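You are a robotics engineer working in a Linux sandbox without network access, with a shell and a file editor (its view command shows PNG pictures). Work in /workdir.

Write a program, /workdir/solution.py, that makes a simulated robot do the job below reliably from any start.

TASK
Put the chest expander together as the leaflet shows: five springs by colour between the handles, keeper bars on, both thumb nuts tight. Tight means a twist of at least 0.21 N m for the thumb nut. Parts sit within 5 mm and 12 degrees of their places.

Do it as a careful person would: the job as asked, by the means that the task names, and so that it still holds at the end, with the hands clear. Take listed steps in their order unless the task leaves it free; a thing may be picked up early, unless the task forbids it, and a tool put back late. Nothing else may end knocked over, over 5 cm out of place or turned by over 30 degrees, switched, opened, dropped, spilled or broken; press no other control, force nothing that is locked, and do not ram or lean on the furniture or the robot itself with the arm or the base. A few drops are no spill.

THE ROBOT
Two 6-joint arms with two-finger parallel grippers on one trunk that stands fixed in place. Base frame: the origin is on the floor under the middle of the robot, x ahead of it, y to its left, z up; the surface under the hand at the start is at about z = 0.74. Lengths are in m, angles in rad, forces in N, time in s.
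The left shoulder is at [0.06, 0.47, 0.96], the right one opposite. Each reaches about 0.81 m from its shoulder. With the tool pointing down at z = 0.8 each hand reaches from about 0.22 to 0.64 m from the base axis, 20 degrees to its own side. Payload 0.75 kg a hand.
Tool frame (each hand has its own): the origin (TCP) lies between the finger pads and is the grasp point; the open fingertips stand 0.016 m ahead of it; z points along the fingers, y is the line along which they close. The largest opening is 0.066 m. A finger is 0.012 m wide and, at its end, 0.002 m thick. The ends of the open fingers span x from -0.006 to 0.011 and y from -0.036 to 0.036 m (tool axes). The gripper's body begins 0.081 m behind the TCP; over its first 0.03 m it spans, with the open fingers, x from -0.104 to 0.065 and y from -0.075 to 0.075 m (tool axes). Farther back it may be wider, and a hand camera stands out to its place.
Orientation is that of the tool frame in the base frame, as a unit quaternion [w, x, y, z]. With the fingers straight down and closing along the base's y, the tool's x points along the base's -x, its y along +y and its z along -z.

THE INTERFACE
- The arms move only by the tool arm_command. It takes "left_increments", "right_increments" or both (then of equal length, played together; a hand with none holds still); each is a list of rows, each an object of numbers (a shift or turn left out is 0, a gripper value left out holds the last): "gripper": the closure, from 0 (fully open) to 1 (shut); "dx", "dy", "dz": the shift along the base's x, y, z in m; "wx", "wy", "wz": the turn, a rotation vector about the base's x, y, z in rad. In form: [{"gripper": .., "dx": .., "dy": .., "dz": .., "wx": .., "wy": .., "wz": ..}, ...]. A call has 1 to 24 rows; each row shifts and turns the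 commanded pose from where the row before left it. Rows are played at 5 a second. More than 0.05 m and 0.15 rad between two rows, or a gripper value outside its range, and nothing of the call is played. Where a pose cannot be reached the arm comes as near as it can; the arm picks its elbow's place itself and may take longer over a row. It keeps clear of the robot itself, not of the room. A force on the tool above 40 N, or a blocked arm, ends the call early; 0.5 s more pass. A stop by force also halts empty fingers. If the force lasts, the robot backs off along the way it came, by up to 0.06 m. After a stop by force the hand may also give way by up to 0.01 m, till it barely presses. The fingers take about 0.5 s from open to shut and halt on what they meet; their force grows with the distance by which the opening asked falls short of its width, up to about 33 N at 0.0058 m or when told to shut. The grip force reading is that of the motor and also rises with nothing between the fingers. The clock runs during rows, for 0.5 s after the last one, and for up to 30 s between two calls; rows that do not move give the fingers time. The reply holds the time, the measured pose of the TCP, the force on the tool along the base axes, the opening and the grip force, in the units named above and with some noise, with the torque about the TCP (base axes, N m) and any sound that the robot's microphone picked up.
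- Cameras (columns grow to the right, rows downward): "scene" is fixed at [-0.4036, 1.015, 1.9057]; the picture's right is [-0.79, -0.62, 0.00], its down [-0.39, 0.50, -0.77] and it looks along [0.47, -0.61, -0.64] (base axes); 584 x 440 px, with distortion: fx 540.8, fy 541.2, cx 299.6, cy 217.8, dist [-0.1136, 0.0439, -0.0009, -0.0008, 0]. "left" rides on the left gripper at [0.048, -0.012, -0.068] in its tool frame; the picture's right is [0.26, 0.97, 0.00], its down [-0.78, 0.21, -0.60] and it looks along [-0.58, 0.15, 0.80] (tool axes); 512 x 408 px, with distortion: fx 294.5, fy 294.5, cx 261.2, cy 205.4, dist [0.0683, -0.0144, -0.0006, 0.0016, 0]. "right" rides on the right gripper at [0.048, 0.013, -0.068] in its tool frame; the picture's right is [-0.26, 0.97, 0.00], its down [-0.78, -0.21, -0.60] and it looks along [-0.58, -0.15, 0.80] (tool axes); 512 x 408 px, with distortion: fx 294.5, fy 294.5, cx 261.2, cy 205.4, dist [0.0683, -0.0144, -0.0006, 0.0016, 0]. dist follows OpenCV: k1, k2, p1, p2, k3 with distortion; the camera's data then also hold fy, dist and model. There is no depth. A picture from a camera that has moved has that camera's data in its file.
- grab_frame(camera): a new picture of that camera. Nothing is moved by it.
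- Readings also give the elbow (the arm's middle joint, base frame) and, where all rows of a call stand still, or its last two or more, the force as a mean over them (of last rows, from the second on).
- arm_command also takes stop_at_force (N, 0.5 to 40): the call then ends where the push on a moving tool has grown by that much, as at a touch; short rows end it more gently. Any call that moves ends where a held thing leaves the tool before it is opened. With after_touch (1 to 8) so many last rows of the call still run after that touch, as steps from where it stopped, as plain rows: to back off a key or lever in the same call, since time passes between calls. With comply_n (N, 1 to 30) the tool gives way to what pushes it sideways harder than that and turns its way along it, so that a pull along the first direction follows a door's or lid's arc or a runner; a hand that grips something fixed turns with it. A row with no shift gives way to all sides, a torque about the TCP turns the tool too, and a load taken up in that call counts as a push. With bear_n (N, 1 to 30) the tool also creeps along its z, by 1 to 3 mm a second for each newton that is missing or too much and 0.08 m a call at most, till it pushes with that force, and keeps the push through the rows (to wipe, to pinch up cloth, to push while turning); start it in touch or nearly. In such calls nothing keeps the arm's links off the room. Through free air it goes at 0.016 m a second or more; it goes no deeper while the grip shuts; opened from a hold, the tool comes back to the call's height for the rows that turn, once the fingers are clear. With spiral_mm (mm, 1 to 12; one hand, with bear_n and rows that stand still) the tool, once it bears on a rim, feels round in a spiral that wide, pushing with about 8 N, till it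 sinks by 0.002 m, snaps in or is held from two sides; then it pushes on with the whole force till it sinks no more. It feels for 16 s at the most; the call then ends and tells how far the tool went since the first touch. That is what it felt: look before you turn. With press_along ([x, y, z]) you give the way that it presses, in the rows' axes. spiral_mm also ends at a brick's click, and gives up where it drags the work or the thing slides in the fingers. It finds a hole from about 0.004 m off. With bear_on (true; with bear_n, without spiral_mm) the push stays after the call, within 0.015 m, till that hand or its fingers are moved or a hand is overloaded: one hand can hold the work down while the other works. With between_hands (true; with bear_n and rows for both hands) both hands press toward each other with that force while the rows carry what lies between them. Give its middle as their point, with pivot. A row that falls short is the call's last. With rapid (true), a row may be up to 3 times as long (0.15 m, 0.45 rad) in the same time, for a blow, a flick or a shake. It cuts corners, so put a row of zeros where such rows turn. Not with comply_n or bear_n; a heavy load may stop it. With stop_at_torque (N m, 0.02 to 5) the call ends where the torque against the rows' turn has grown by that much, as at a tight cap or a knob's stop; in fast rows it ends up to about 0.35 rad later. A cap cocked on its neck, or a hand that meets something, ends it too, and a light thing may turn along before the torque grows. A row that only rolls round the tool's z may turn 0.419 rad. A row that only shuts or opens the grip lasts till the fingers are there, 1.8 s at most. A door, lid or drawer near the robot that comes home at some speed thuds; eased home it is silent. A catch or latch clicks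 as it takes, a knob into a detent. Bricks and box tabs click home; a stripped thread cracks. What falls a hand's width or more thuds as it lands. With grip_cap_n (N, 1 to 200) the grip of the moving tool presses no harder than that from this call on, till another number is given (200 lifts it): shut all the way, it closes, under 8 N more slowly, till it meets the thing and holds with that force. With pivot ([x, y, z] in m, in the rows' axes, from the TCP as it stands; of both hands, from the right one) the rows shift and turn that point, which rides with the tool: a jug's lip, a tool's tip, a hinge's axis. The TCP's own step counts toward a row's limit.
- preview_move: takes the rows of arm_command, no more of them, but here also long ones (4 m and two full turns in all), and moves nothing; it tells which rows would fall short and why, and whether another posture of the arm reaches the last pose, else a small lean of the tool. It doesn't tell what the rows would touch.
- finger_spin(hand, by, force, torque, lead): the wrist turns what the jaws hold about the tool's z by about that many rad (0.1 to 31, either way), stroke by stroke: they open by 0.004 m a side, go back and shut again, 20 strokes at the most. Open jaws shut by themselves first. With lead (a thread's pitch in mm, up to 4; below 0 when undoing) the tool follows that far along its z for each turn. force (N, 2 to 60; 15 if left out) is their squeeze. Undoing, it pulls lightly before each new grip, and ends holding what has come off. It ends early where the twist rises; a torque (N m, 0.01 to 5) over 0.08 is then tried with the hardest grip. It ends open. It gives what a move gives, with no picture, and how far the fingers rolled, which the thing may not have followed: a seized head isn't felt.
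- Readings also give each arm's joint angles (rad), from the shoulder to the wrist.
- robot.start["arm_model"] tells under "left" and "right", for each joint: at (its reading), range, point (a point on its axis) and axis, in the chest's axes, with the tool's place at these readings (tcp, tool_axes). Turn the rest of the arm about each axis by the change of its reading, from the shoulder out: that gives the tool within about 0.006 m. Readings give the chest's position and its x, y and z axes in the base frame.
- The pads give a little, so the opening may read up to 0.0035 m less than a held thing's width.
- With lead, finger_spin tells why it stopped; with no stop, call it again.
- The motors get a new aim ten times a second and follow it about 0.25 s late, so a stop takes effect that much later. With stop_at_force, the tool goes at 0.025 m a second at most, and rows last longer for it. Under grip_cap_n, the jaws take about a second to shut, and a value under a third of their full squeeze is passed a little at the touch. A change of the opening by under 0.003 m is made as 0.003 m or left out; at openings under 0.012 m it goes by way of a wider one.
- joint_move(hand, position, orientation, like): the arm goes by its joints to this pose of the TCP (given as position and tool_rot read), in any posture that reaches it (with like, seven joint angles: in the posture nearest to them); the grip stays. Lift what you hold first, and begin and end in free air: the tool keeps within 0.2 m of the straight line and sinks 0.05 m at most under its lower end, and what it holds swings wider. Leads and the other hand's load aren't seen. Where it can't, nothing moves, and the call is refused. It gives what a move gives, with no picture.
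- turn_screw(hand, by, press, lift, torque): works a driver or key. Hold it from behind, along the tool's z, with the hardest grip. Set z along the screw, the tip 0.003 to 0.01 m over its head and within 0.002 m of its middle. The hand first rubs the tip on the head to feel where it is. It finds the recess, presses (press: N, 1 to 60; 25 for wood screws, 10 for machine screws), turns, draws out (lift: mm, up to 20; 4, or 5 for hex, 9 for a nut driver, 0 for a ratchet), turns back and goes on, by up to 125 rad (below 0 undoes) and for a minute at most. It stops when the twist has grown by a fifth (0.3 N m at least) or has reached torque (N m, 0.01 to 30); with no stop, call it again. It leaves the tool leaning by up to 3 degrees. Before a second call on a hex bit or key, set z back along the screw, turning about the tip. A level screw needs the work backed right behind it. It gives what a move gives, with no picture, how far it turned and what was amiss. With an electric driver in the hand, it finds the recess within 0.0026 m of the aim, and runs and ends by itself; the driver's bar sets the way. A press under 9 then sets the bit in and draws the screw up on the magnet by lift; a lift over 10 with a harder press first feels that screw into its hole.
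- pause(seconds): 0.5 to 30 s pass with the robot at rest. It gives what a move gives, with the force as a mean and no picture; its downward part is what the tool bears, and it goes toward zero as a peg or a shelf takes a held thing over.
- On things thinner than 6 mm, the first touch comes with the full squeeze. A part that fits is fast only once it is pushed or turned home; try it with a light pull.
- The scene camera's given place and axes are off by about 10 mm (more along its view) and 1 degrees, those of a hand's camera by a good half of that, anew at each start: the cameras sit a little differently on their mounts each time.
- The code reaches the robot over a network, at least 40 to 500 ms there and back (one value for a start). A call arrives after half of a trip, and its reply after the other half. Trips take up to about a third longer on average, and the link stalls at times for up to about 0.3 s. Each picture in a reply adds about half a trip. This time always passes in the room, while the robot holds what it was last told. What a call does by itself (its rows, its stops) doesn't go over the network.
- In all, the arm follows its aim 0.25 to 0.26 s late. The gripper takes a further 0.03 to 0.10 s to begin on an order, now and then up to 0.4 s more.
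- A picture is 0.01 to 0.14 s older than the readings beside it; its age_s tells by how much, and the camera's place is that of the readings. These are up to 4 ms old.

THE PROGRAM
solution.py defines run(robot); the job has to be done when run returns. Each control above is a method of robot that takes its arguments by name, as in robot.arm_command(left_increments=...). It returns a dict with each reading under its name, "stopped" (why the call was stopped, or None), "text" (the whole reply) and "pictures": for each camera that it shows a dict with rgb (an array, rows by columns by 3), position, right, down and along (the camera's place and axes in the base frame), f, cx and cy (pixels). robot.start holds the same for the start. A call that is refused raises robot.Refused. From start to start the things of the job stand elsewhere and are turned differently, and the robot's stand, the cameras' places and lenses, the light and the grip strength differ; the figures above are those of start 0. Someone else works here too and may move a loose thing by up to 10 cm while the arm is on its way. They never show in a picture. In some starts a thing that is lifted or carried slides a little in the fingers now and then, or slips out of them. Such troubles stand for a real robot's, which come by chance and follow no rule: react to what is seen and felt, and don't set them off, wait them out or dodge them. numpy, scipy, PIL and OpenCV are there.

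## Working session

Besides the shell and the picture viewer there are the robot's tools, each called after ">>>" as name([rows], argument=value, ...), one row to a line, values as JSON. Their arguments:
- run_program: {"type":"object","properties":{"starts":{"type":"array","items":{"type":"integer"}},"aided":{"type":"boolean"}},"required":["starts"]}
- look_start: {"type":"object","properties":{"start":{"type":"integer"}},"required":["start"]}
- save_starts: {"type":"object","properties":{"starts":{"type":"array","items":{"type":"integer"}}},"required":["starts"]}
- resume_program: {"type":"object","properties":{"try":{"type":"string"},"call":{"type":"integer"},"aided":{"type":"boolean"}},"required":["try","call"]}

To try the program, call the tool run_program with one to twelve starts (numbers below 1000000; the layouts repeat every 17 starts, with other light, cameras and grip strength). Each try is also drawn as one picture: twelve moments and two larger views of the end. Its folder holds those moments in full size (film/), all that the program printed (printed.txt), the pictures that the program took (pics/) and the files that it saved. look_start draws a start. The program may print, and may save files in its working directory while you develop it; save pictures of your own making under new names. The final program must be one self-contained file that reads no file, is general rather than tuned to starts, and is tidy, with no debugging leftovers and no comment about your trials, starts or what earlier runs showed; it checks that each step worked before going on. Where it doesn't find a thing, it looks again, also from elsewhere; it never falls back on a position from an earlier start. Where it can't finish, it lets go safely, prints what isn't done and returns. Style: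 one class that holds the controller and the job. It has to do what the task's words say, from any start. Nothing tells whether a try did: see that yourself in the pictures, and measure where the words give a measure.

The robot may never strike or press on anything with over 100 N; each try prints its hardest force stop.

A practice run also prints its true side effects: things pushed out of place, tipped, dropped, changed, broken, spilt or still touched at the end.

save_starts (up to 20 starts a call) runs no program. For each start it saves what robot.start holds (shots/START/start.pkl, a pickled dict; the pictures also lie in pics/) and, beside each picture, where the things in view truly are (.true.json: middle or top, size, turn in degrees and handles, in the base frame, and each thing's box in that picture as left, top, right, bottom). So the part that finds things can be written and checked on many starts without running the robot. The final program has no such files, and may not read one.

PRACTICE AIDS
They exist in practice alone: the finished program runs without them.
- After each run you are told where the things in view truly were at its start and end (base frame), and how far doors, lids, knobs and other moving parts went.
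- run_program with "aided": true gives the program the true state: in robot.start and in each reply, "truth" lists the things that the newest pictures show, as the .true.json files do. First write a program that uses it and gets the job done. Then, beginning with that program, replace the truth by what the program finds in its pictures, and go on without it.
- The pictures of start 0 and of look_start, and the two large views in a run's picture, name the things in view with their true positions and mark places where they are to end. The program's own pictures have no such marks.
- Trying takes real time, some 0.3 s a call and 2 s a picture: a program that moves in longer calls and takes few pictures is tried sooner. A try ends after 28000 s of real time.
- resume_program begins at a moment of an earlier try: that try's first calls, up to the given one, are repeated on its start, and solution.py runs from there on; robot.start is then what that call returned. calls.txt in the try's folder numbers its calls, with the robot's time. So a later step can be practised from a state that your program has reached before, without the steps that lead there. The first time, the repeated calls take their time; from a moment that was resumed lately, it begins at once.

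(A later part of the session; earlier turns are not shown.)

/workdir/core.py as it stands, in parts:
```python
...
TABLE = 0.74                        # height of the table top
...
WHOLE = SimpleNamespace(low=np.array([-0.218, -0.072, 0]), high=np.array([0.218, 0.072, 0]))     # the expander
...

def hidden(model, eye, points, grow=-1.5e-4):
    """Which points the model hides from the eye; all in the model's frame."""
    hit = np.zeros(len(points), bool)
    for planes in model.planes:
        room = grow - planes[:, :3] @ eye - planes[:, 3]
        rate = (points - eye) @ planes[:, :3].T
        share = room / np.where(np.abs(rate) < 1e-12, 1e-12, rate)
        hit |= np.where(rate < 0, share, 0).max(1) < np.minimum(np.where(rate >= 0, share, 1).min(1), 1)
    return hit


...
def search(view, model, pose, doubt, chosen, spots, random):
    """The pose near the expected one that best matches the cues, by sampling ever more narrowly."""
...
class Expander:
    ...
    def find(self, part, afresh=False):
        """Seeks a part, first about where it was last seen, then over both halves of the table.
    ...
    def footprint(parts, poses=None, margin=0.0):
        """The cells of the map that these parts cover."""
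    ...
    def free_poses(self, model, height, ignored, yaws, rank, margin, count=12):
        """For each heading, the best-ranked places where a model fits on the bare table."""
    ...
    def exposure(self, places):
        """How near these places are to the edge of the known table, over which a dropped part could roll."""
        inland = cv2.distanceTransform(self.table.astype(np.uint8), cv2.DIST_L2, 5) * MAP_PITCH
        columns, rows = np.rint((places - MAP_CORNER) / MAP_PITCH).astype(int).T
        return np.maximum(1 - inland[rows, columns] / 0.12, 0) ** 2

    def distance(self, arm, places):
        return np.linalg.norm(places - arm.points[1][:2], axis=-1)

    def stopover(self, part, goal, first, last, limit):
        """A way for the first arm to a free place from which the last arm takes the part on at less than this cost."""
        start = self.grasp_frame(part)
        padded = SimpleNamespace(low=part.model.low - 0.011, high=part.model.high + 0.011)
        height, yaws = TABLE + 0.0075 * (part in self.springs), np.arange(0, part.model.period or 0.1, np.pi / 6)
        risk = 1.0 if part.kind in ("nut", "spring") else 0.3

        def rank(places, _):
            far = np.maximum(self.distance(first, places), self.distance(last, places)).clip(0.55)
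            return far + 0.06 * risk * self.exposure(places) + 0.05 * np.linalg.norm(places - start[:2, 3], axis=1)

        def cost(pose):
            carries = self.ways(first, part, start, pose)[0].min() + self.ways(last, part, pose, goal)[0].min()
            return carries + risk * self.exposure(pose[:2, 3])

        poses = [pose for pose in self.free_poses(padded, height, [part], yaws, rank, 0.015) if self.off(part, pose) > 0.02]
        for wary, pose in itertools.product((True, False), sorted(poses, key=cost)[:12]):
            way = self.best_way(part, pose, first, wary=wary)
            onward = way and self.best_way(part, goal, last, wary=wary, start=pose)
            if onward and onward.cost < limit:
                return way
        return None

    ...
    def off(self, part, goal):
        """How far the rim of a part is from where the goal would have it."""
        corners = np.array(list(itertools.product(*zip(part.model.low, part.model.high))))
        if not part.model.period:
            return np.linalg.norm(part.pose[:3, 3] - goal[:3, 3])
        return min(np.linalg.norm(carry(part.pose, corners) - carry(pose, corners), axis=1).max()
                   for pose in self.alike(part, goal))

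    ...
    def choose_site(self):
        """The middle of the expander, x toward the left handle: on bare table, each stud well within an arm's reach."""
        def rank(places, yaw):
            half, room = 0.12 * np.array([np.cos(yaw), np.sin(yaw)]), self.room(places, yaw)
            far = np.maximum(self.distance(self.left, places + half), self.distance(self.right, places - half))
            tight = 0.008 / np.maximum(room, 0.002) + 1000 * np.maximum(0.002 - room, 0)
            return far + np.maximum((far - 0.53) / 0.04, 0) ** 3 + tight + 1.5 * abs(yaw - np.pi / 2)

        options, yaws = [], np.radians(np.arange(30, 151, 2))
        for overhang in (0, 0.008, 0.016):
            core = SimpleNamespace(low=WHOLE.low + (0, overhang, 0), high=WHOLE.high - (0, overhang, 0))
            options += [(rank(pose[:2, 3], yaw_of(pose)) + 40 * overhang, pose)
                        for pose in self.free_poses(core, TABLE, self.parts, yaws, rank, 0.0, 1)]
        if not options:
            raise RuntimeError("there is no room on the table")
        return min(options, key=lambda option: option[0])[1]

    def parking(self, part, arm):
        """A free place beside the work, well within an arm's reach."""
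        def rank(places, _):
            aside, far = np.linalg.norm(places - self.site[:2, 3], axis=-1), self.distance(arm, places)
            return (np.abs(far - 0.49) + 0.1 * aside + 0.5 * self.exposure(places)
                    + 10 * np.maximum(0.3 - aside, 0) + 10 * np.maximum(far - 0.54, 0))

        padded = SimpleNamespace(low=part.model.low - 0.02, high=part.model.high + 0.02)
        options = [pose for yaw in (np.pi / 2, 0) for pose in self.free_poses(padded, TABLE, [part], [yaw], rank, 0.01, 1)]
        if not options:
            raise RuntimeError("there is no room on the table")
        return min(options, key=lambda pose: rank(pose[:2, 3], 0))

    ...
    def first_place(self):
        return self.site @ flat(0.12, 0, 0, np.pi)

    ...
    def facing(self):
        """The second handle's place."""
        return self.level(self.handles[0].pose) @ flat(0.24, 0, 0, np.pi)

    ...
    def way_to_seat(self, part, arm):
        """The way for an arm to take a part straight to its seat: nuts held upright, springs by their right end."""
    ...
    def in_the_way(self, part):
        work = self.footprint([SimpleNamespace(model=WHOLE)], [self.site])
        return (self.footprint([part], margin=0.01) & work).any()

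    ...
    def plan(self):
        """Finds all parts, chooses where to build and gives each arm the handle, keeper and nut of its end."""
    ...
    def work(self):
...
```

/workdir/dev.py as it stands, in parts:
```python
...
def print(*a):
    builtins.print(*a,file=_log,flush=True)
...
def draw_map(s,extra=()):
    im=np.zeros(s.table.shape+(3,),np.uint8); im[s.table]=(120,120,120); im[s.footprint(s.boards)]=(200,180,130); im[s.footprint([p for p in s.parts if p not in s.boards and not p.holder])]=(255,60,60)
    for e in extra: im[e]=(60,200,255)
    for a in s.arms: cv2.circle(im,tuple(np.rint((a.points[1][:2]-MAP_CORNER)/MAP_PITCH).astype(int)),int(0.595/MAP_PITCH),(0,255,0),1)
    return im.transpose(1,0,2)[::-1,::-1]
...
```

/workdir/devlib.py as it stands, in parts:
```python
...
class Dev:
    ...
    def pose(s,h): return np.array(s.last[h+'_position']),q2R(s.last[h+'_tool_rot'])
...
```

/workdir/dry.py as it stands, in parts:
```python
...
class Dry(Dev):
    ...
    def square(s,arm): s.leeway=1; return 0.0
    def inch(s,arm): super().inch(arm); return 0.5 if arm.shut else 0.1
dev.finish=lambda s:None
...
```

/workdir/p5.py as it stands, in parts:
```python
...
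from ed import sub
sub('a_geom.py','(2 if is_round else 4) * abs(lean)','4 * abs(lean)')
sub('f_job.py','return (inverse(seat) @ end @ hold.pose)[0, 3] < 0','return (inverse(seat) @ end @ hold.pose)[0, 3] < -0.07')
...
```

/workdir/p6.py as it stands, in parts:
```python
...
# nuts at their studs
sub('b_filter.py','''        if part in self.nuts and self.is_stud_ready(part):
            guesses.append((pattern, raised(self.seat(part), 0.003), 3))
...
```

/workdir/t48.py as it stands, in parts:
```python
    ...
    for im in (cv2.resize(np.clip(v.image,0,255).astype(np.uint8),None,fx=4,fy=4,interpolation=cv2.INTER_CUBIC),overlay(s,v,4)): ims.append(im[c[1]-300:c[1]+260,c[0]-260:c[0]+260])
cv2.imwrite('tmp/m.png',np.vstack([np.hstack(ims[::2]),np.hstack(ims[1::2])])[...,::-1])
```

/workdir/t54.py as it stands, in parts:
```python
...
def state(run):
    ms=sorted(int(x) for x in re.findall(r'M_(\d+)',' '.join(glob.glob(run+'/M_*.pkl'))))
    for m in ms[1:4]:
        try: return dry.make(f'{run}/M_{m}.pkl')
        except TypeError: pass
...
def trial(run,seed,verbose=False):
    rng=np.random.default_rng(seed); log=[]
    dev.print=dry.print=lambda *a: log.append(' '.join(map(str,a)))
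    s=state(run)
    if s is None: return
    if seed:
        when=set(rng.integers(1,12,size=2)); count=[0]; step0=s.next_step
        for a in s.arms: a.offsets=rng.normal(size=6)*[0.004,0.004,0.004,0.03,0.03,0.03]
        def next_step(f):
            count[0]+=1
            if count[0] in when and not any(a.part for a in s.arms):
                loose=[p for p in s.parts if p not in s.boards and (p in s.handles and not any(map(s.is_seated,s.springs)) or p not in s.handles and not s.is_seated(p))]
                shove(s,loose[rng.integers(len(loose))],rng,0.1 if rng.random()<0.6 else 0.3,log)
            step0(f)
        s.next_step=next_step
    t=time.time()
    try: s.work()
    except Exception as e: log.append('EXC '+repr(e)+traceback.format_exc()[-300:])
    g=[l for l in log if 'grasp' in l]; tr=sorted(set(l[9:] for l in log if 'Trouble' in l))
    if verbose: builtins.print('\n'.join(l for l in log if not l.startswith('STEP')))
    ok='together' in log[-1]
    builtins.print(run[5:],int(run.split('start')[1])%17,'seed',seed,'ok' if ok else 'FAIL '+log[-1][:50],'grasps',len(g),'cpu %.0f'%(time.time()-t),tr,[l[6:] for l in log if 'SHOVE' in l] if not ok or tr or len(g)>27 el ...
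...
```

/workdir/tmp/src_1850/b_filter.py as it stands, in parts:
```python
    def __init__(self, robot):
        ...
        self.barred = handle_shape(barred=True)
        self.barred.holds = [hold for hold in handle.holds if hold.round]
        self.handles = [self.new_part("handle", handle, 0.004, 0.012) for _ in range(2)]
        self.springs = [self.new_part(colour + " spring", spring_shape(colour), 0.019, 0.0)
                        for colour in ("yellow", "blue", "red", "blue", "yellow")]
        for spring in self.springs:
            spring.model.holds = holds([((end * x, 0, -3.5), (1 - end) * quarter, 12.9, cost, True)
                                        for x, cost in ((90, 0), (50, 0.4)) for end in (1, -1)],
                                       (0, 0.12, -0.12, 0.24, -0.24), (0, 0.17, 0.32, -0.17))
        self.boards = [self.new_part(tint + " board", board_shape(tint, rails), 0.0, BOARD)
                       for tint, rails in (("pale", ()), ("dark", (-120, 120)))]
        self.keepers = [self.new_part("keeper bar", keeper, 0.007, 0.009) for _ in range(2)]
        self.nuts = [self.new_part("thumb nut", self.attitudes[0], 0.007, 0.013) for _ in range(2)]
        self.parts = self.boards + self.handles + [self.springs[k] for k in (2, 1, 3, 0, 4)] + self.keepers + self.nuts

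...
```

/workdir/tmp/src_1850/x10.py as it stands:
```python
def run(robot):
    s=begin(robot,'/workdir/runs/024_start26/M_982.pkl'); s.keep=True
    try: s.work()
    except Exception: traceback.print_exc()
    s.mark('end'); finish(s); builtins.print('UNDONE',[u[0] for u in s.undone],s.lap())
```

```bash
cd /workdir && cat > e.py <<'E'
import sys; sys.path.insert(0,'/workdir'); from ed import sub
sub('b_filter.py','(0, 0.12, -0.12, 0.24, -0.24), (0, 0.17, 0.32, -0.17))','(0, 0.12, -0.12, 0.24, -0.24, 0.38, -0.38), (0, 0.17, 0.32, 0.45, -0.17))')
E
python3 e.py; python3 build.py; sed -i 's/rng.integers(1,12,size=2)/rng.integers(2,12,size=3)/' t54.py; python3 - <<'E'
s=open('/workdir/dry.py').read()
s=s.replace("    def inch(s,arm)","    def find(s,part,afresh=False): part.missing=False\n    def inch(s,arm)")
open('/workdir/dry.py','w').write(s)
E
(OMP_NUM_THREADS=1 timeout 560 python3 t54.py "range(1,9)" $(cat tmp/A) > tmp/a.txt 2>&1 & OMP_NUM_THREADS=1 timeout 560 python3 t54.py "range(1,9)" $(cat tmp/B) > tmp/b.txt 2>&1; wait); cat tmp/a.txt tmp/b.txt | wc -l; cat tmp/a.txt tmp/b.txt | grep -v "\[\] $" | cut -c1-260 | head -40
```

```text
132
028_start229 8 seed 108 FAIL Not done: fetching spring 5 (yellow spring), sprin grasps 11 cpu 10 ['a yellow spring is out of reach'] ['yellow spring [ 692.2 -129.8  -61.4]', 'yellow spring [ 550.7 -256.8    5.2]', 'thumb nut [568.2 599.7 -21.1]']
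034_start244 6 seed 206 FAIL Not done: fetching spring 1 (yellow spring), sprin grasps 12 cpu 10 ['a yellow spring is out of reach'] ['blue spring [491.5  21.4 -40.7]', 'yellow spring [ 713.3 -212.   -78.6]', 'blue spring [676.8 102.8  99.9]']
028_start229 8 seed 208 FAIL Not done: fetching the right keeper bar, spring 4  grasps 9 cpu 7 ['a keeper bar is out of reach'] ['keeper bar [ 726.1 -236.5 -167.6]', 'blue spring [593.2 -32.2  54.7]']
034_start239 1 seed 301 FAIL Not done: fetching the right thumb nut, spring 3 ( grasps 23 cpu 5 [] ['red spring [ 528.6 -439.5 -174.1]', 'blue spring [ 504.2 -187.3   -0.3]', 'keeper bar [620.1 444.7 167.9]']
034_start242 4 seed 704 FAIL Not done: fetching the right keeper bar, fetching  grasps 7 cpu 9 ['a keeper bar is out of reach'] ['thumb nut [568.8 468.9 -73.1]', 'keeper bar [ 767.6 -400.3 -125.4]']
034_start252 14 seed 205 FAIL Not done: fetching the left keeper bar, fetching s grasps 7 cpu 8 ['a keeper bar is out of reach', 'a red spring is out of reach'] ['red spring [ 701.6 -248.7  107.8]', 'keeper bar [ 757.3  410.  -105.1]']
027_start217 13 seed 404 FAIL Not done: fetching spring 5 (yellow spring), sprin grasps 11 cpu 10 ['a yellow spring is out of reach'] ['blue spring [ 675.3 -193.9   -5.7]', 'yellow spring [645.5 -80.8 -42.4]', 'thumb nut [ 544.6 -546.5  149.2]']
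```

```bash
cd /workdir && cat > t55.py <<'E'
import sys,t54
t54.trial(sys.argv[1],int(sys.argv[2]),True)
E
OMP_NUM_THREADS=1 python3 t55.py runs/034_start239 301 | cut -c1-170 | head -34
```

```text
site [408.  76. 740.   0.   0.  90.]
Next: the second handle
    grasp left handle tilt 0 lean 0 round False cost 0.14 [467.8 439.5  88.9] -> [376.  -4. 180.]
Next: the second handle
    grasp right handle tilt 0 lean 0 round False cost 0.04 [375.4  -3.1 180. ] -> [406.2 -43.5  89.8]
SHOVE red spring [ 528.6 -439.5 -174.1]
Next: fetching the right keeper bar
    grasp left keeper bar tilt 0 lean 0 round False cost 0.08 [588.2 429.1 179. ] -> [412.  48. -60.]
SHOVE blue spring [ 504.2 -187.3   -0.3]
Next: fetching the right keeper bar
    grasp right keeper bar tilt 0.32 lean 0 round False cost 0.44 [411.7  48.3 -60. ] -> [ 624. -492.  -90.]
Next: fetching the right thumb nut
    grasp left thumb nut tilt 0.17 lean 0 round False cost 0.17 [442.9 507.7  -0. ] -> [420.  12. -60.]
SHOVE keeper bar [620.1 444.7 167.9]
Next: fetching the right thumb nut
    grasp right thumb nut tilt 0.45 lean 0 round False cost 0.45 [419.6  12.4 -60. ] -> [ 704. -420. -120.]
Next: the second handle
    grasp right handle tilt 0 lean 0 round False cost 0.03 [404.6 -45.4  89.8] -> [406.2 -43.5  89.8]
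Next: fetching the right thumb nut
    grasp right thumb nut tilt 0.45 lean 0 round False cost 0.45 [ 703.2 -420.  -120. ] -> [ 704. -420. -120.]
Next: fetching the right thumb nut
    grasp right thumb nut tilt 0.45 lean 0 round False cost 0.45 [ 703.  -420.1 -120. ] -> [ 704. -420. -120.]
Next: fetching the right thumb nut
    grasp right thumb nut tilt 0.45 lean 0 round False cost 0.45 [ 703.1 -420.1 -120. ] -> [ 704. -420. -120.]
Next: fetching the right thumb nut
    grasp right thumb nut tilt 0.45 lean 0 round False cost 0.45 [ 703.3 -420.  -120. ] -> [ 704. -420. -120.]
Next: the second handle
    grasp right handle tilt 0 lean 0 round False cost 0.03 [404.4 -45.5  89.8] -> [406.2 -43.5  89.8]
Next: fetching the right thumb nut
    grasp right thumb nut tilt 0.45 lean 0 round False cost 0.45 [ 703.6 -420.  -120. ] -> [ 704. -420. -120.]
Next: fetching the right thumb nut
    grasp right thumb nut tilt 0.45 lean 0 round False cost 0.45 [ 703.4 -420.  -120. ] -> [ 704. -420. -120.]
Next: fetching the right thumb nut
    grasp right thumb nut tilt 0.45 lean 0 round False cost 0.45 [ 703.4 -420.  -120. ] -> [ 704. -420. -120.]
```

```bash
cd /workdir && cat > t56.py <<'E'
import sys,t54
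from t54 import *
ims=[]
dev.print=dry.print=lambda *a: None
for run in sys.argv[1:]:
    s=state(run); s.plan(); marks=[]
    s.handles[0].pose=s.first_place(); s.handles[1].pose=s.facing()
    out=[]
    for arm in (s.right,s.left):
      for p in (arm.keeper,arm.nut):
        if arm is s.right or s.in_the_way(p) or not s.way_to_seat(p,arm):
            p.pose=s.parking(p,arm); out.append(f'{arm.name[0]}{p.name[0]} r{s.distance(arm,p.pose[:2,3]):.2f} e{s.exposure(p.pose[:2,3]):.2f}')
    builtins.print(run[5:],int(run.split('start')[1])%17,out)
    im=np.ascontiguousarray(draw_map(s,[s.footprint([SimpleNamespace(model=WHOLE)],[s.site])])[20:-30,40:-40]); cv2.putText(im,run[9:],(5,15),0,0.5,(255,255,255)); ims.append(im)
while len(ims)%4: ims.append(ims[0]*0)
cv2.imwrite('tmp/m.png',np.vstack([np.hstack(ims[i:i+4]) for i in range(0,len(ims),4)])[...,::-1])
E
OMP_NUM_THREADS=1 python3 t56.py $(cat tmp/A tmp/B) runs/027_start205 runs/027_start206 runs/027_start207
```

```text
028_start221 0 ['rk r0.49 e0.01', 'rt r0.37 e0.00']
034_start239 1 ['rk r0.49 e0.01', 'rt r0.38 e0.03']
034_start240 2 ['rk r0.50 e0.02', 'rt r0.38 e0.03', 'lk r0.49 e0.03']
028_start224 3 ['rk r0.51 e0.00', 'rt r0.49 e0.10']
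034_start242 4 ['rk r0.49 e0.02', 'rt r0.38 e0.00']
034_start243 5 ['rk r0.49 e0.02', 'rt r0.53 e0.00']
034_start244 6 ['rk r0.49 e0.00', 'rt r0.49 e0.28', 'lk r0.49 e0.02']
034_start245 7 ['rk r0.49 e0.02', 'rt r0.37 e0.03']
028_start229 8 ['rk r0.49 e0.07', 'rt r0.38 e0.11']
028_start230 9 ['rk r0.49 e0.01', 'rt r0.54 e0.00']
034_start248 10 ['rk r0.48 e0.13', 'rt r0.37 e0.05']
028_start232 11 ['rk r0.49 e0.00', 'rt r0.49 e0.26', 'lk r0.49 e0.05']
034_start250 12 ['rk r0.49 e0.08', 'rt r0.54 e0.00']
027_start217 13 ['rk r0.49 e0.03', 'rt r0.49 e0.40', 'lk r0.49 e0.01']
034_start252 14 ['rk r0.49 e0.13', 'rt r0.37 e0.01']
028_start236 15 ['rk r0.49 e0.22', 'rt r0.37 e0.02']
034_start237 16 ['rk r0.49 e0.05', 'rt r0.38 e0.02', 'lk r0.49 e0.05']
027_start205 1 ['rk r0.49 e0.01', 'rt r0.37 e0.02']
027_start206 2 ['rk r0.49 e0.02', 'rt r0.38 e0.04', 'lk r0.49 e0.04']
027_start207 3 ['rk r0.51 e0.00', 'rt r0.48 e0.09']
```

View /workdir/tmp/m.png

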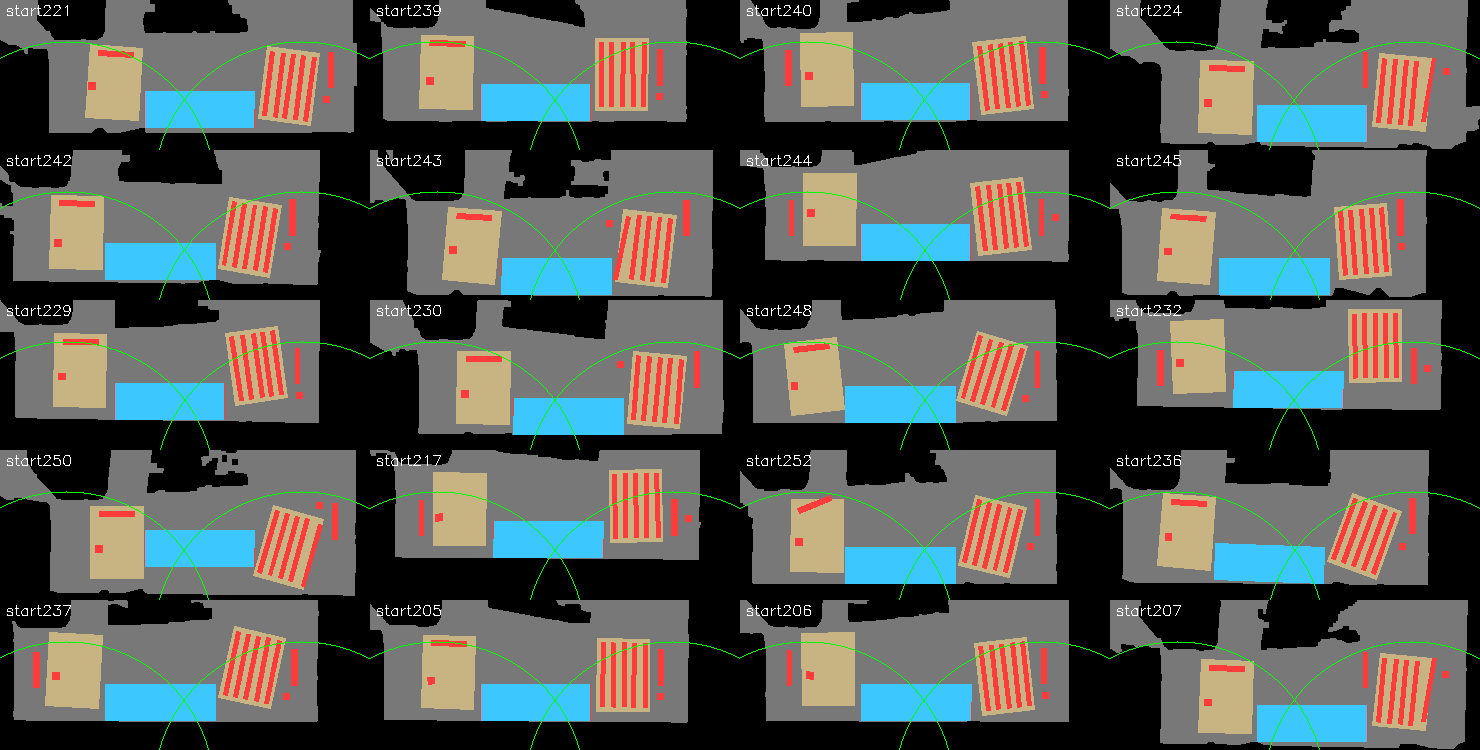

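```bash
cd /workdir && cat > e.py <<'E'
import sys; sys.path.insert(0,'/workdir'); from ed import sub
s=open('/workdir/src/e_handle.py').read()
a=s.index("        padded = SimpleNamespace(low=part.model.low - 0.02, high=part.model.high + 0.02)")
s=s[:a]+'''        options = [(rank(pose[:2, 3], yaw) - 20 * room, pose) for yaw in (np.pi / 2, 0) for room in (0.02, 0.004)
                   for pose in self.free_poses(grown(part.model, room), TABLE, [part], [yaw], rank, 0.01, 1)]
        if not options:
            raise RuntimeError("there is no room on the table")
        return min(options, key=lambda option: option[0])[1]
'''
s=s.replace('''        padded = SimpleNamespace(low=part.model.low - 0.011, high=part.model.high + 0.011)
''','')
s=s.replace('''        poses = [pose for pose in self.free_poses(padded, height, [part], yaws, rank, 0.015) if self.off(part, pose) > 0.02]
''','''        poses = [pose for pose in self.free_poses(grown(part.model, 0.011), height, [part], yaws, rank, 0.015)
                 if self.off(part, pose) > 0.02]
''')
s=s.replace('''            core = SimpleNamespace(low=WHOLE.low + (0, overhang, 0), high=WHOLE.high - (0, overhang, 0))
''','''            core = grown(WHOLE, np.array([0, -overhang, 0]))
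''')
s=s.replace("np.abs(far - 0.49)","np.abs(far - PARK)")
open('/workdir/src/e_handle.py','w').write(s)
sub('a_geom.py','''def hidden(model, eye''','''def grown(model, margin):
    """The model's bounds with a margin."""
    return SimpleNamespace(low=model.low - margin, high=model.high + margin)


def hidden(model, eye''')
E
python3 e.py; python3 build.py; cat > t57.py <<'E'
import sys,t54
from t54 import *
import core
for P in eval(sys.argv[1]):
    dev.PARK=P; out=[]
    for run in sys.argv[2:]:
        log=[]; dev.print=dry.print=lambda *a: log.append(' '.join(map(str,a)))
        s=state(run)
        if s is None: continue
        s.put_spring=lambda sp: (_ for _ in ()).throw(SystemExit)
        try: s.work()
        except SystemExit: pass
        g=[float(re.search(r'cost (\S+)',l).group(1)) for l in log if 'grasp' in l and 'handle' not in l]
        out.append((len(g),sum(g),max(g,default=0),s.exposure(s.right.nut.pose[:2,3]),any('Trouble' in l for l in log)))
    o=np.array(out,float); builtins.print(P,len(o),'carries',o[:,0].sum(),'cost %.1f'%o[:,1].sum(),'hard',(o[:,2]>1).sum(),'exposure %.2f max %.2f'%(o[:,3].mean(),o[:,3].max()),'trouble',o[:,4].sum(),flush=True)
E
(OMP_NUM_THREADS=1 timeout 560 python3 t57.py "(0.42,0.44)" runs/02[78]_* runs/034_* > tmp/a.txt 2>&1 & OMP_NUM_THREADS=1 timeout 560 python3 t57.py "(0.46,0.49)" runs/02[78]_* runs/034_* > tmp/b.txt 2>&1; wait); tail -n 4 tmp/a.txt tmp/b.txt
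```

```text
==> tmp/a.txt <==
0.42 34 carries 147.0 cost 35.4 hard 6 exposure 0.05 max 0.25 trouble 0.0
0.44 34 carries 147.0 cost 35.4 hard 6 exposure 0.19 max 0.49 trouble 0.0

==> tmp/b.txt <==
0.46 34 carries 147.0 cost 35.4 hard 6 exposure 0.14 max 0.40 trouble 0.0
0.49 34 carries 147.0 cost 35.6 hard 6 exposure 0.08 max 0.40 trouble 0.0
```

```bash
cd /workdir && sed -i 's/far - PARK/far - 0.42/' src/e_handle.py && python3 build.py && for s in 239 240 242 243 244 245 248 250 251 252; do echo "== $s"; grep "tightened\| square thumb" runs/034_start$s/log.txt | sed 's/\[.*\]//; s/thumb nut//' | awk '{ if ($2=="tightened") printf "T%.2f ", $4; else printf "(h%s s%s/%s sp%s) ", $3,$4,$5,$6 } END {print ""}'; done; sed -n 385,396p runs/034_start240/log.txt | cut -c1-160; sed -n 62,72p runs/034_start252/log.txt | cut -c1-160
```

```text
== 239
(h-0.1 s1.3/-8.0 sp1.4) T0.37 (h-0.1 s5.2/4.0 sp3.7) T0.39 (h-0.2 s-0.0/-6.0 sp2.7) (h-0.2 s2.8/-2.0 sp3.0) T0.38 (h-0.3 s-0.1/-2.1 sp0.8) 
== 240
(h0.1 s3.0/-1.5 sp2.9) T0.37 (h-0.1 s0.4/-1.5 sp4.0) (h-0.3 s5.0/-1.2 sp2.8) T0.00 (h-0.2 s1.6/-1.3 sp1.5) 
== 242
(h-0.3 s-3.8/-6.7 sp3.5) T0.00 (h-0.2 s1.5/-6.1 sp2.0) (h-0.5 s1.1/0.9 sp3.8) T0.33 (h-0.4 s2.3/1.4 sp0.9) 
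== 243
(h0.0 s-3.0/-4.1 sp3.3) T0.36 (h-0.1 s2.8/-2.2 sp2.8) (h-0.4 s3.1/0.8 sp3.9) T0.40 (h-0.4 s1.8/0.7 sp0.9) 
== 244
(h-0.2 s12.7/0.4 sp1.3) T0.37 (h-0.2 s1.9/-7.1 sp2.4) (h-0.4 s3.0/-0.4 sp2.8) T0.37 (h-0.4 s-3.3/-1.1 sp1.0) 
== 245
(h-0.2 s11.9/-0.4 sp1.1) T0.00 (h-0.2 s0.3/-8.3 sp2.8) (h-0.4 s-2.5/-1.1 sp4.3) T0.41 (h-0.4 s-1.1/-1.2 sp1.2) 
== 248
(h-0.1 s4.1/-4.8 sp2.1) T0.36 (h-0.3 s2.6/-0.8 sp3.4) (h-0.4 s3.6/1.8 sp3.6) T0.36 (h-0.4 s3.3/2.2 sp1.2) 
== 250
(h-0.2 s6.8/3.3 sp3.7) T0.26 (h-0.2 s4.4/2.5 sp4.4) T0.37 (h-0.3 s3.3/-1.5 sp4.0) (h-0.4 s8.0/2.1 sp3.7) T0.30 (h-0.5 s8.2/2.1 sp3.3) 
== 251
(h-0.1 s5.8/-0.7 sp2.4) T0.00 (h-0.2 s1.4/-1.7 sp3.3) (h-0.3 s0.3/-0.7 sp3.8) T0.34 (h-0.2 s-0.9/-1.7 sp1.6) 
== 252
(h0.0 s2.5/0.6 sp3.8) T0.00 (h-0.2 s1.1/-2.7 sp3.6) (h-0.2 s5.1/-0.7 sp2.7) T0.40 (h-0.4 s0.2/-0.5 sp1.2) 
895 laid thumb nut [ 0.  -0.3  1.6 -1.3  0.6 -0.6] [7.2, -6.4, 0.1]
   L901 l ok *th92/n/0
901 lies thumb nut [ 0.4 -2.4  0.7  1.3  1.  -0.6]
MARK 901 901 t 1231.2
STEP t 1231 wall 2176
Next: turning up the right thumb nut
902 stopover thumb nut right [ 592. -456.  740.   -0.   -0.  -90.] 0.45 0
   L906 r ok *th87/n/0
   L909 r ok *th90/n/0
Trouble: the fingers do not get to it
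MARK 917 917 t 1256.0
STEP t 1256 wall 2192
173 laid keeper bar [-0.1 -0.4  2.5 -0.1  0.  -0. ] [-4.2, 7.2, 1.9]
   L179 l ok ha90/0/2 ha100/0/1 *ke100/2/1
179 lies keeper bar [-0.1 -1.3 -0.2 -0.2 -2.8 -0.5]
MARK 179 179 t 259.7
STEP t 260 wall 337
Next: fetching the right keeper bar
   L183 r ok ha96/0/2 *ke100/0/4
   L186 r ok ha93/0/2 *ke100/0/4
Trouble: the fingers do not get to it
MARK 195 195 t 280.7
STEP t 281 wall 352
```

```bash
cd /workdir && grep -v "^   L\|^MARK\|^STEP" runs/034_start250/log.txt | tail -62 | cut -c1-230
```

```text
1047 lowered thumb nut [ 1.2  0.7 13.1] [-7.4, -6.3, 11.4]
1049 lowered thumb nut [ 1.6  2.  13.1] [-7.6, -4.7, 11.3]
1054 lowered thumb nut [ 0.9  1.5 12.5] [-8.2, -5.5, 11.3]
1056 lowered thumb nut [ 1.3  1.7 12.6] [-2.8, -3.3, 9.5]
1061 lowered thumb nut [ 1.5  1.  12.6] [-6.5, -3.8, 10.7]
1064 lowered thumb nut [ 0.6  1.9 12.5] [-5.9, -5.0, 10.9]
1069 lowered thumb nut [ 1.9  1.3 12.3] [-8.2, -5.9, 10.5]
1072 lowered thumb nut [ 0.6  0.2 12.2] [-7.0, -5.5, 10.4]
1076 held thumb nut 25.4 [-1.9  0.2 -0.4  0.1 16.6  0. ]
1076 down thumb nut [-1.   1.  14.7] [-1.9  0.2 -0.4  0.1 16.6  0. ]
1079 held thumb nut 25.4 [-1.9  0.2 -0.5  0.  16.7  0. ]
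1079 over thumb nut [-0.8  2.2 24.4] [-1.9  0.2 -0.5  0.  16.7  0. ]
1085 held thumb nut 25.4 [-2.   0.2 -0.4  0.1 16.7  0. ]
1085 hover thumb nut [-0.  -1.3 14.3] [-2.   0.2 -0.4  0.1 16.7  0. ]
1092 lowered thumb nut [ 0.8  1.  12.4] [-2.7, -1.3, 8.4]
1097 lowered thumb nut [ 1.  -0.7 12.2] [-3.7, -2.6, 9.7]
1102 lowered thumb nut [ 0.4  0.3 12.7] [-3.4, -2.4, 10.3]
1104 lowered thumb nut [ 1.9  0.4 12.3] [-3.9, -3.1, 9.3]
1107 lowered thumb nut [ 1.8 -0.5 13. ] [-4.7, -3.9, 10.1]
1111 lowered thumb nut [ 0.9  0.1 12.5] [-1.8, -0.6, 9.0]
1113 lowered thumb nut [ 2.   0.2 12. ] [-4.4, -2.8, 11.4]
1116 lowered thumb nut [ 0.9 -0.8 12.4] [-4.0, -2.7, 8.8]
1119 held thumb nut 25.4 [-1.9  0.3 -0.7  0.5 16.9 -0. ]
1119 down thumb nut [-0.6  0.4 14.2] [-1.9  0.3 -0.7  0.5 16.9 -0. ]
1122 held thumb nut 25.4 [-1.9  0.3 -0.7  0.4 16.9 -0. ]
1122 over thumb nut [-0.4  0.4 24.9] [-1.9  0.3 -0.7  0.4 16.9 -0. ]
1128 held thumb nut 25.4 [-1.9  0.3 -0.8  0.5 17.  -0.1]
1128 hover thumb nut [-0.4 -0.6 12.8] [-1.9  0.3 -0.8  0.5 17.  -0.1]
1132 lowered thumb nut [ 0.6  0.5 12.4] [-4.8, -4.2, 10.8]
1134 lowered thumb nut [ 0.4  0.8 12.5] [-6.3, -5.3, 11.7]
1137 lowered thumb nut [ 0.1  0.6 12. ] [-6.9, -5.2, 11.7]
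1141 lowered thumb nut [ 1.3  2.5 12.9] [-6.5, -4.6, 10.0]
1143 lowered thumb nut [-0.1 -1.2  7.7] [-0.7, -0.9, 2.7]
1145 held thumb nut 25.4 [-2.1  0.4 -0.8  0.6 18.1 -0.1]
1145 down thumb nut [-1.1 -1.   7.5] [-2.1  0.4 -0.8  0.6 18.1 -0.1]
1149 started thumb nut [  -0.7    1.2    8.1   -1.     2.3 -149.5]
Next: running down the right thumb nut
1163 gripped handle 25.0 [ 0.7  0.7 -0.  -0.7  0.5  0.1]
1185 take thumb nut 7.3 [ 4.   1.2 22.2] [ 418.2 -186.4  739.8   -0.2   -0.    90.5] t 1809 wall 3292
1188 stroke thumb nut [ 0.  0. -3.] [[-0.6  1.3 -0.6]] -2.882 0.0254 0.169
1196 take thumb nut 7.8 [ 5.7  0.3 21.9] [ 416.5 -183.8  739.4    0.     0.8   89.7] t 1833 wall 3376
1199 stroke thumb nut [ 0.  0. -3.] [[ 0.4 -1.6 -0.8]] -2.887 0.0254 0.144
1207 take thumb nut 5.2 [ 3.8 -0.2 21.9] [ 415.9 -183.3  740.2   -0.2    0.6   89. ] t 1857 wall 3463
1209 stroke thumb nut [ 0.  0. -0.] [[-0.7 -1.1  0.7]] -2.889 0.0269 0.239
1216 take thumb nut 2.8 [ 2.9  0.  20.6] [ 414.1 -183.3  741.1   -0.7    0.1   89.9] t 1879 wall 3553
1218 stroke thumb nut [ 0.  0. -0.] [[-0.1 -1.9 -0.6]] -2.885 0.0265 0.151
1226 take thumb nut 2.9 [ 4.9 -0.8 21.1] [ 412.5 -184.7  740.5   -0.4   -0.5   88.4] t 1902 wall 3639
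1229 stroke thumb nut [ 7.6  0.1 -0. ] [[ 5.6 -2.3 -0.1]] -2.892 0.0254 0.219
1236 take thumb nut 1.1 [ 2.8  0.4 21.5] [ 417.8 -183.9  740.    -1.     0.7   89.5] t 1924 wall 3727
1238 stroke thumb nut [ 0.  0. -0.] [[ 0.2 -0.9  0. ]] -2.882 0.0269 0.187
1244 take thumb nut 0.0 [ 2.6 -0.6 21. ] [ 417.1 -184.3  740.8   -0.6   -0.1   88.9] t 1945 wall 3811
  STOP 1246 stopped in row 20 (right hand): the torque grew by the amount asked; the commanded pose is now the measured one
1246 stroke thumb nut [ 0.  0. -0.] [[-0.9 -0.7  0. ]] -1.312 0.0257 -0.432
1262 square thumb nut -0.4 8.0 2.1 3.7
Next: tightening the right thumb nut
1277 gripped handle 25.0 [ 0.6  0.3  0.5  0.3 -0.2  0.1]
1288 take thumb nut 1.2 [ 3.8 -0.2 20.7] [ 413.9 -185.4  739.5   -1.5    0.4   87.8] t 2030 wall 3923
1291 drawn thumb nut [417.2  57.9 741.1  -1.1  -0.3 -90.5] [[3.4 0.5 0.6]] [-2.2, 4.0, 3.3] [0.7, -0.7, -1.1]
1292 drawn thumb nut [419.8  57.1 742.8  -1.9  -1.  -90.5] [[ 4.  -0.2  0.6]] [-2.0, 4.0, 3.1] [0.6, -1.6, 0.6]
1314 tightened thumb nut 0.13192444423437907 [ 0.22  0.11  0.17  0.21  0.22  0.08  0.14  0.1   0.02  0.05 -0.01 -0.04  0.22  0.32  0.27  0.3   0.24  0.25  0.27  0.22  0.1 ] 0.2982770946342641 1.234 0.0203
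1329 square thumb nut -0.5 8.2 2.1 3.3
The chest expander is put together.
```

```bash
cd /workdir && cat > t58.py <<'E'
import re,glob,sys,numpy as np
for r in sorted(sum([glob.glob('runs/%s_*'%a) for a in sys.argv[1:]],[])):
    t=open(r+'/log.txt').read()
    for m in re.finditer(r'(\d+) tightened thumb nut (\S+) \[([^\]]*)\] (\S+) (\S+) (\S+)',t):
        v=np.array(m.group(3).split(),float); before=t[:m.start()]
        take=re.findall(r'take thumb nut (\S+) \[([^\]]*)\]',before)[-1]; dr=re.findall(r'drawn thumb nut \[[^\]]*\] \[\[([^\]]*)\]\]',before)[-1]
        sq=re.search(r'square thumb nut (.*)',t[m.end():])
        print(r[-3:],'drag%.2f'%float(m.group(2)),'n%d'%len(v),'max%.2f'%float(m.group(4)),'w%.2f'%float(m.group(5)),'g%.1f'%(float(m.group(6))*1e3),'off',' '.join(dr.split()[:2]),'|',''.join('-' if x<-0.03 else '.' if x<0.05 else str(min(int(x*20),9)) for x in v),'|',sq and sq.group(1))
E
python3 t58.py 028 034
```

```text
221 drag0.11 n32 max0.37 w0.61 g25.2 off 4.6 -0.3 | .-.--..-.-..-....2.2.14324666777 | -0.2 3.7 -0.0 3.2
221 drag0.11 n19 max0.36 w1.37 g25.2 off 4.1 -0.2 | -........2225455677 | -0.3 1.5 -3.9 3.3
221 drag0.15 n27 max0.37 w0.89 g25.2 off 4. -0.3 | ..........1.-.2.11333545767 | -0.4 0.3 -0.2 1.1
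224 drag0.08 n35 max0.27 w0.42 g25.3 off 6. -1.7 | 1.122.23.2.11.1.12.224444554442.366 | -0.4 3.0 1.1 4.4
224 drag0.12 n25 max0.36 w1.03 g25.3 off 2.5 -0.1 | -1---2...2-1-22-..4525677 | -0.4 2.1 1.4 1.8
225 drag0.15 n34 max0.40 w0.50 g25.0 off 3.6 -1.4 | 1----1---.--------1---2.4443562798 | -0.2 0.3 -4.6 2.9
225 drag0.11 n38 max0.39 w0.24 g25.3 off 3. 1.2 | 1....1...............1222111-.33455787 | -0.4 0.2 -1.5 0.9
227 drag0.07 n29 max0.36 w0.79 g25.2 off 3.1 0.4 | ..1232231222.2222133445656777 | -0.1 -0.2 -10.9 2.2
227 drag0.13 n27 max0.38 w0.90 g25.3 off 2.9 -0.1 | ..-.............1.243544688 | -0.0 -3.3 -1.4 1.1
229 drag0.10 n30 max0.35 w0.71 g25.6 off 3.7 -1.6 | ...111.....1...111233545866866 | -0.2 3.4 -3.7 3.2
229 drag0.11 n40 max0.36 w0.12 g25.2 off 2.8 -0.1 | .2.1111....1..1.1..1122223121..355666767 | -0.3 2.7 1.5 1.6
230 drag0.10 n23 max0.36 w1.15 g24.9 off 4.1 -0.3 | 222.223.1.22.2214556678 | -0.4 0.3 -1.1 4.4
230 drag0.14 n28 max0.36 w0.84 g25.2 off 2.9 -0.8 | ...-...1......1..12125454597 | -0.3 0.4 -0.6 1.4
232 drag0.11 n27 max0.37 w0.91 g25.3 off 3.5 0.4 | 122...21.1..1.1.22344466867 | -0.1 1.1 -4.5 4.1
232 drag0.11 n32 max0.37 w0.60 g25.6 off 3.1 1.8 | ....--....--.........11333545777 | -0.5 -0.9 -0.1 1.7
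233 drag0.11 n25 max0.38 w1.03 g25.1 off 3.3 -0.2 | ..1...1112111111344456768 | -0.1 0.0 -2.5 3.6
233 drag0.11 n19 max0.39 w1.38 g25.1 off 1.9 0.5 | 21-2.3.2.3232466778 | -0.3 -0.7 -1.2 1.0
235 drag0.11 n28 max0.33 w0.84 g25.5 off 2.5 -1.3 | 1221222122222222223545655667 | -0.1 0.5 -1.2 3.9
235 drag0.09 n22 max0.36 w1.20 g25.2 off 3.7 0.6 | ...11...11121423365768 | -0.1 -0.8 -1.0 1.3
236 drag0.15 n28 max0.37 w0.82 g25.1 off 4.7 -1.1 | ------..---2---.1.2..5522678 | -0.0 3.7 2.4 3.9
236 drag0.15 n29 max0.41 w0.81 g25.1 off 3.8 -1.6 | -----1------1------1141664788 | -0.0 -1.1 -2.1 3.9
236 drag0.10 n34 max0.36 w0.48 g25.1 off 2.5 1.7 | 1..11.111.1..211121123421.-3244677 | -0.4 -1.2 -2.5 1.1
239 drag0.15 n27 max0.37 w0.92 g25.2 off 5.8 -0.5 | -..1.1-..11-111.2.223555678 | -0.1 5.2 4.0 3.7
239 drag0.15 n30 max0.39 w0.72 g25.2 off 2.8 -1.8 | 1..--..-.--.1--1..223515656689 | -0.2 -0.0 -6.0 2.7
239 drag0.10 n34 max0.38 w0.47 g25.2 off 2.3 1. | .22.....1..1.111.1.121232442546678 | -0.3 -0.1 -2.1 0.8
240 drag0.12 n25 max0.37 w1.03 g25.3 off 5. -0.9 | ...-....-...1..1423366678 | -0.1 0.4 -1.5 4.0
240 drag0.08 n37 max0.34 w0.29 g26.8 off 2.4 1.2 | .-..........1..-....1.113323565676756 | -0.2 1.6 -1.3 1.5
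242 drag0.14 n43 max0.27 w-0.04 g24.2 off 2.5 -2.9 | -------.----.-.--.-...13634644623-.-.221167 | -0.2 1.5 -6.1 2.0
242 drag0.10 n25 max0.33 w1.02 g26.0 off 3.4 1.7 | 1.211111.....233446556755 | -0.4 2.3 1.4 0.9
243 drag0.09 n36 max0.36 w0.36 g25.8 off 3.1 -4.2 | ..-.............-..-...2233467565866 | -0.1 2.8 -2.2 2.8
243 drag0.08 n33 max0.40 w0.54 g25.1 off 1.7 1.3 | -212223.11.2.1.2121-..23454677679 | -0.4 1.8 0.7 0.9
244 drag0.11 n30 max0.37 w0.72 g25.6 off 2.7 1.4 | 2.112.21.11.1.11.2213425565777 | -0.2 1.9 -7.1 2.4
244 drag0.12 n34 max0.37 w0.47 g25.6 off 3.3 0.3 | ..1.....1.....1..1.111123354465687 | -0.4 -3.3 -1.1 1.0
245 drag0.13 n38 max0.33 w0.25 g26.2 off 4.3 0.4 | -1111.111-11.12111.1.-.121223545664784 | -0.2 0.3 -8.3 2.8
245 drag0.12 n30 max0.41 w0.72 g25.4 off 1.9 0.7 | .-.-...1..-11.211.212234455879 | -0.4 -1.1 -1.2 1.2
248 drag0.10 n30 max0.36 w0.73 g25.0 off 3.2 0.1 | .....-..2..-.........-2.633668 | -0.3 2.6 -0.8 3.4
248 drag0.14 n34 max0.36 w0.47 g25.2 off 3.1 0.1 | ....1...1.1..1..1.1...111235555677 | -0.4 3.3 2.2 1.2
250 drag0.13 n30 max0.26 w0.72 g26.9 off 5.8 -0.6 | ................11333454555434 | -0.2 4.4 2.5 4.4
250 drag0.13 n27 max0.37 w0.91 g25.4 off 2.9 -2.5 | 1..............112234446688 | -0.3 3.3 -1.5 4.0
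250 drag0.13 n21 max0.30 w1.23 g20.3 off 4. -0.2 | 42344122.1.-465645542 | -0.5 8.2 2.1 3.3
251 drag0.13 n38 max0.43 w0.24 g24.9 off 6.2 0.3 | ..1.11....1...1.11..122335546433..1889 | -0.2 1.4 -1.7 3.3
251 drag0.08 n33 max0.34 w0.54 g26.9 off 1.6 0.2 | 1.21-2112112112121212134445667665 | -0.2 -0.9 -1.7 1.6
252 drag0.16 n41 max0.37 w0.08 g24.8 off 4.2 -0.1 | 1-211111-11-1-.-22..2214.422547452231.679 | -0.2 1.1 -2.7 3.6
252 drag0.10 n35 max0.40 w0.41 g25.2 off 3.8 -0.3 | .....1.11111..221211.11143433657589 | -0.4 0.2 -0.5 1.2
```

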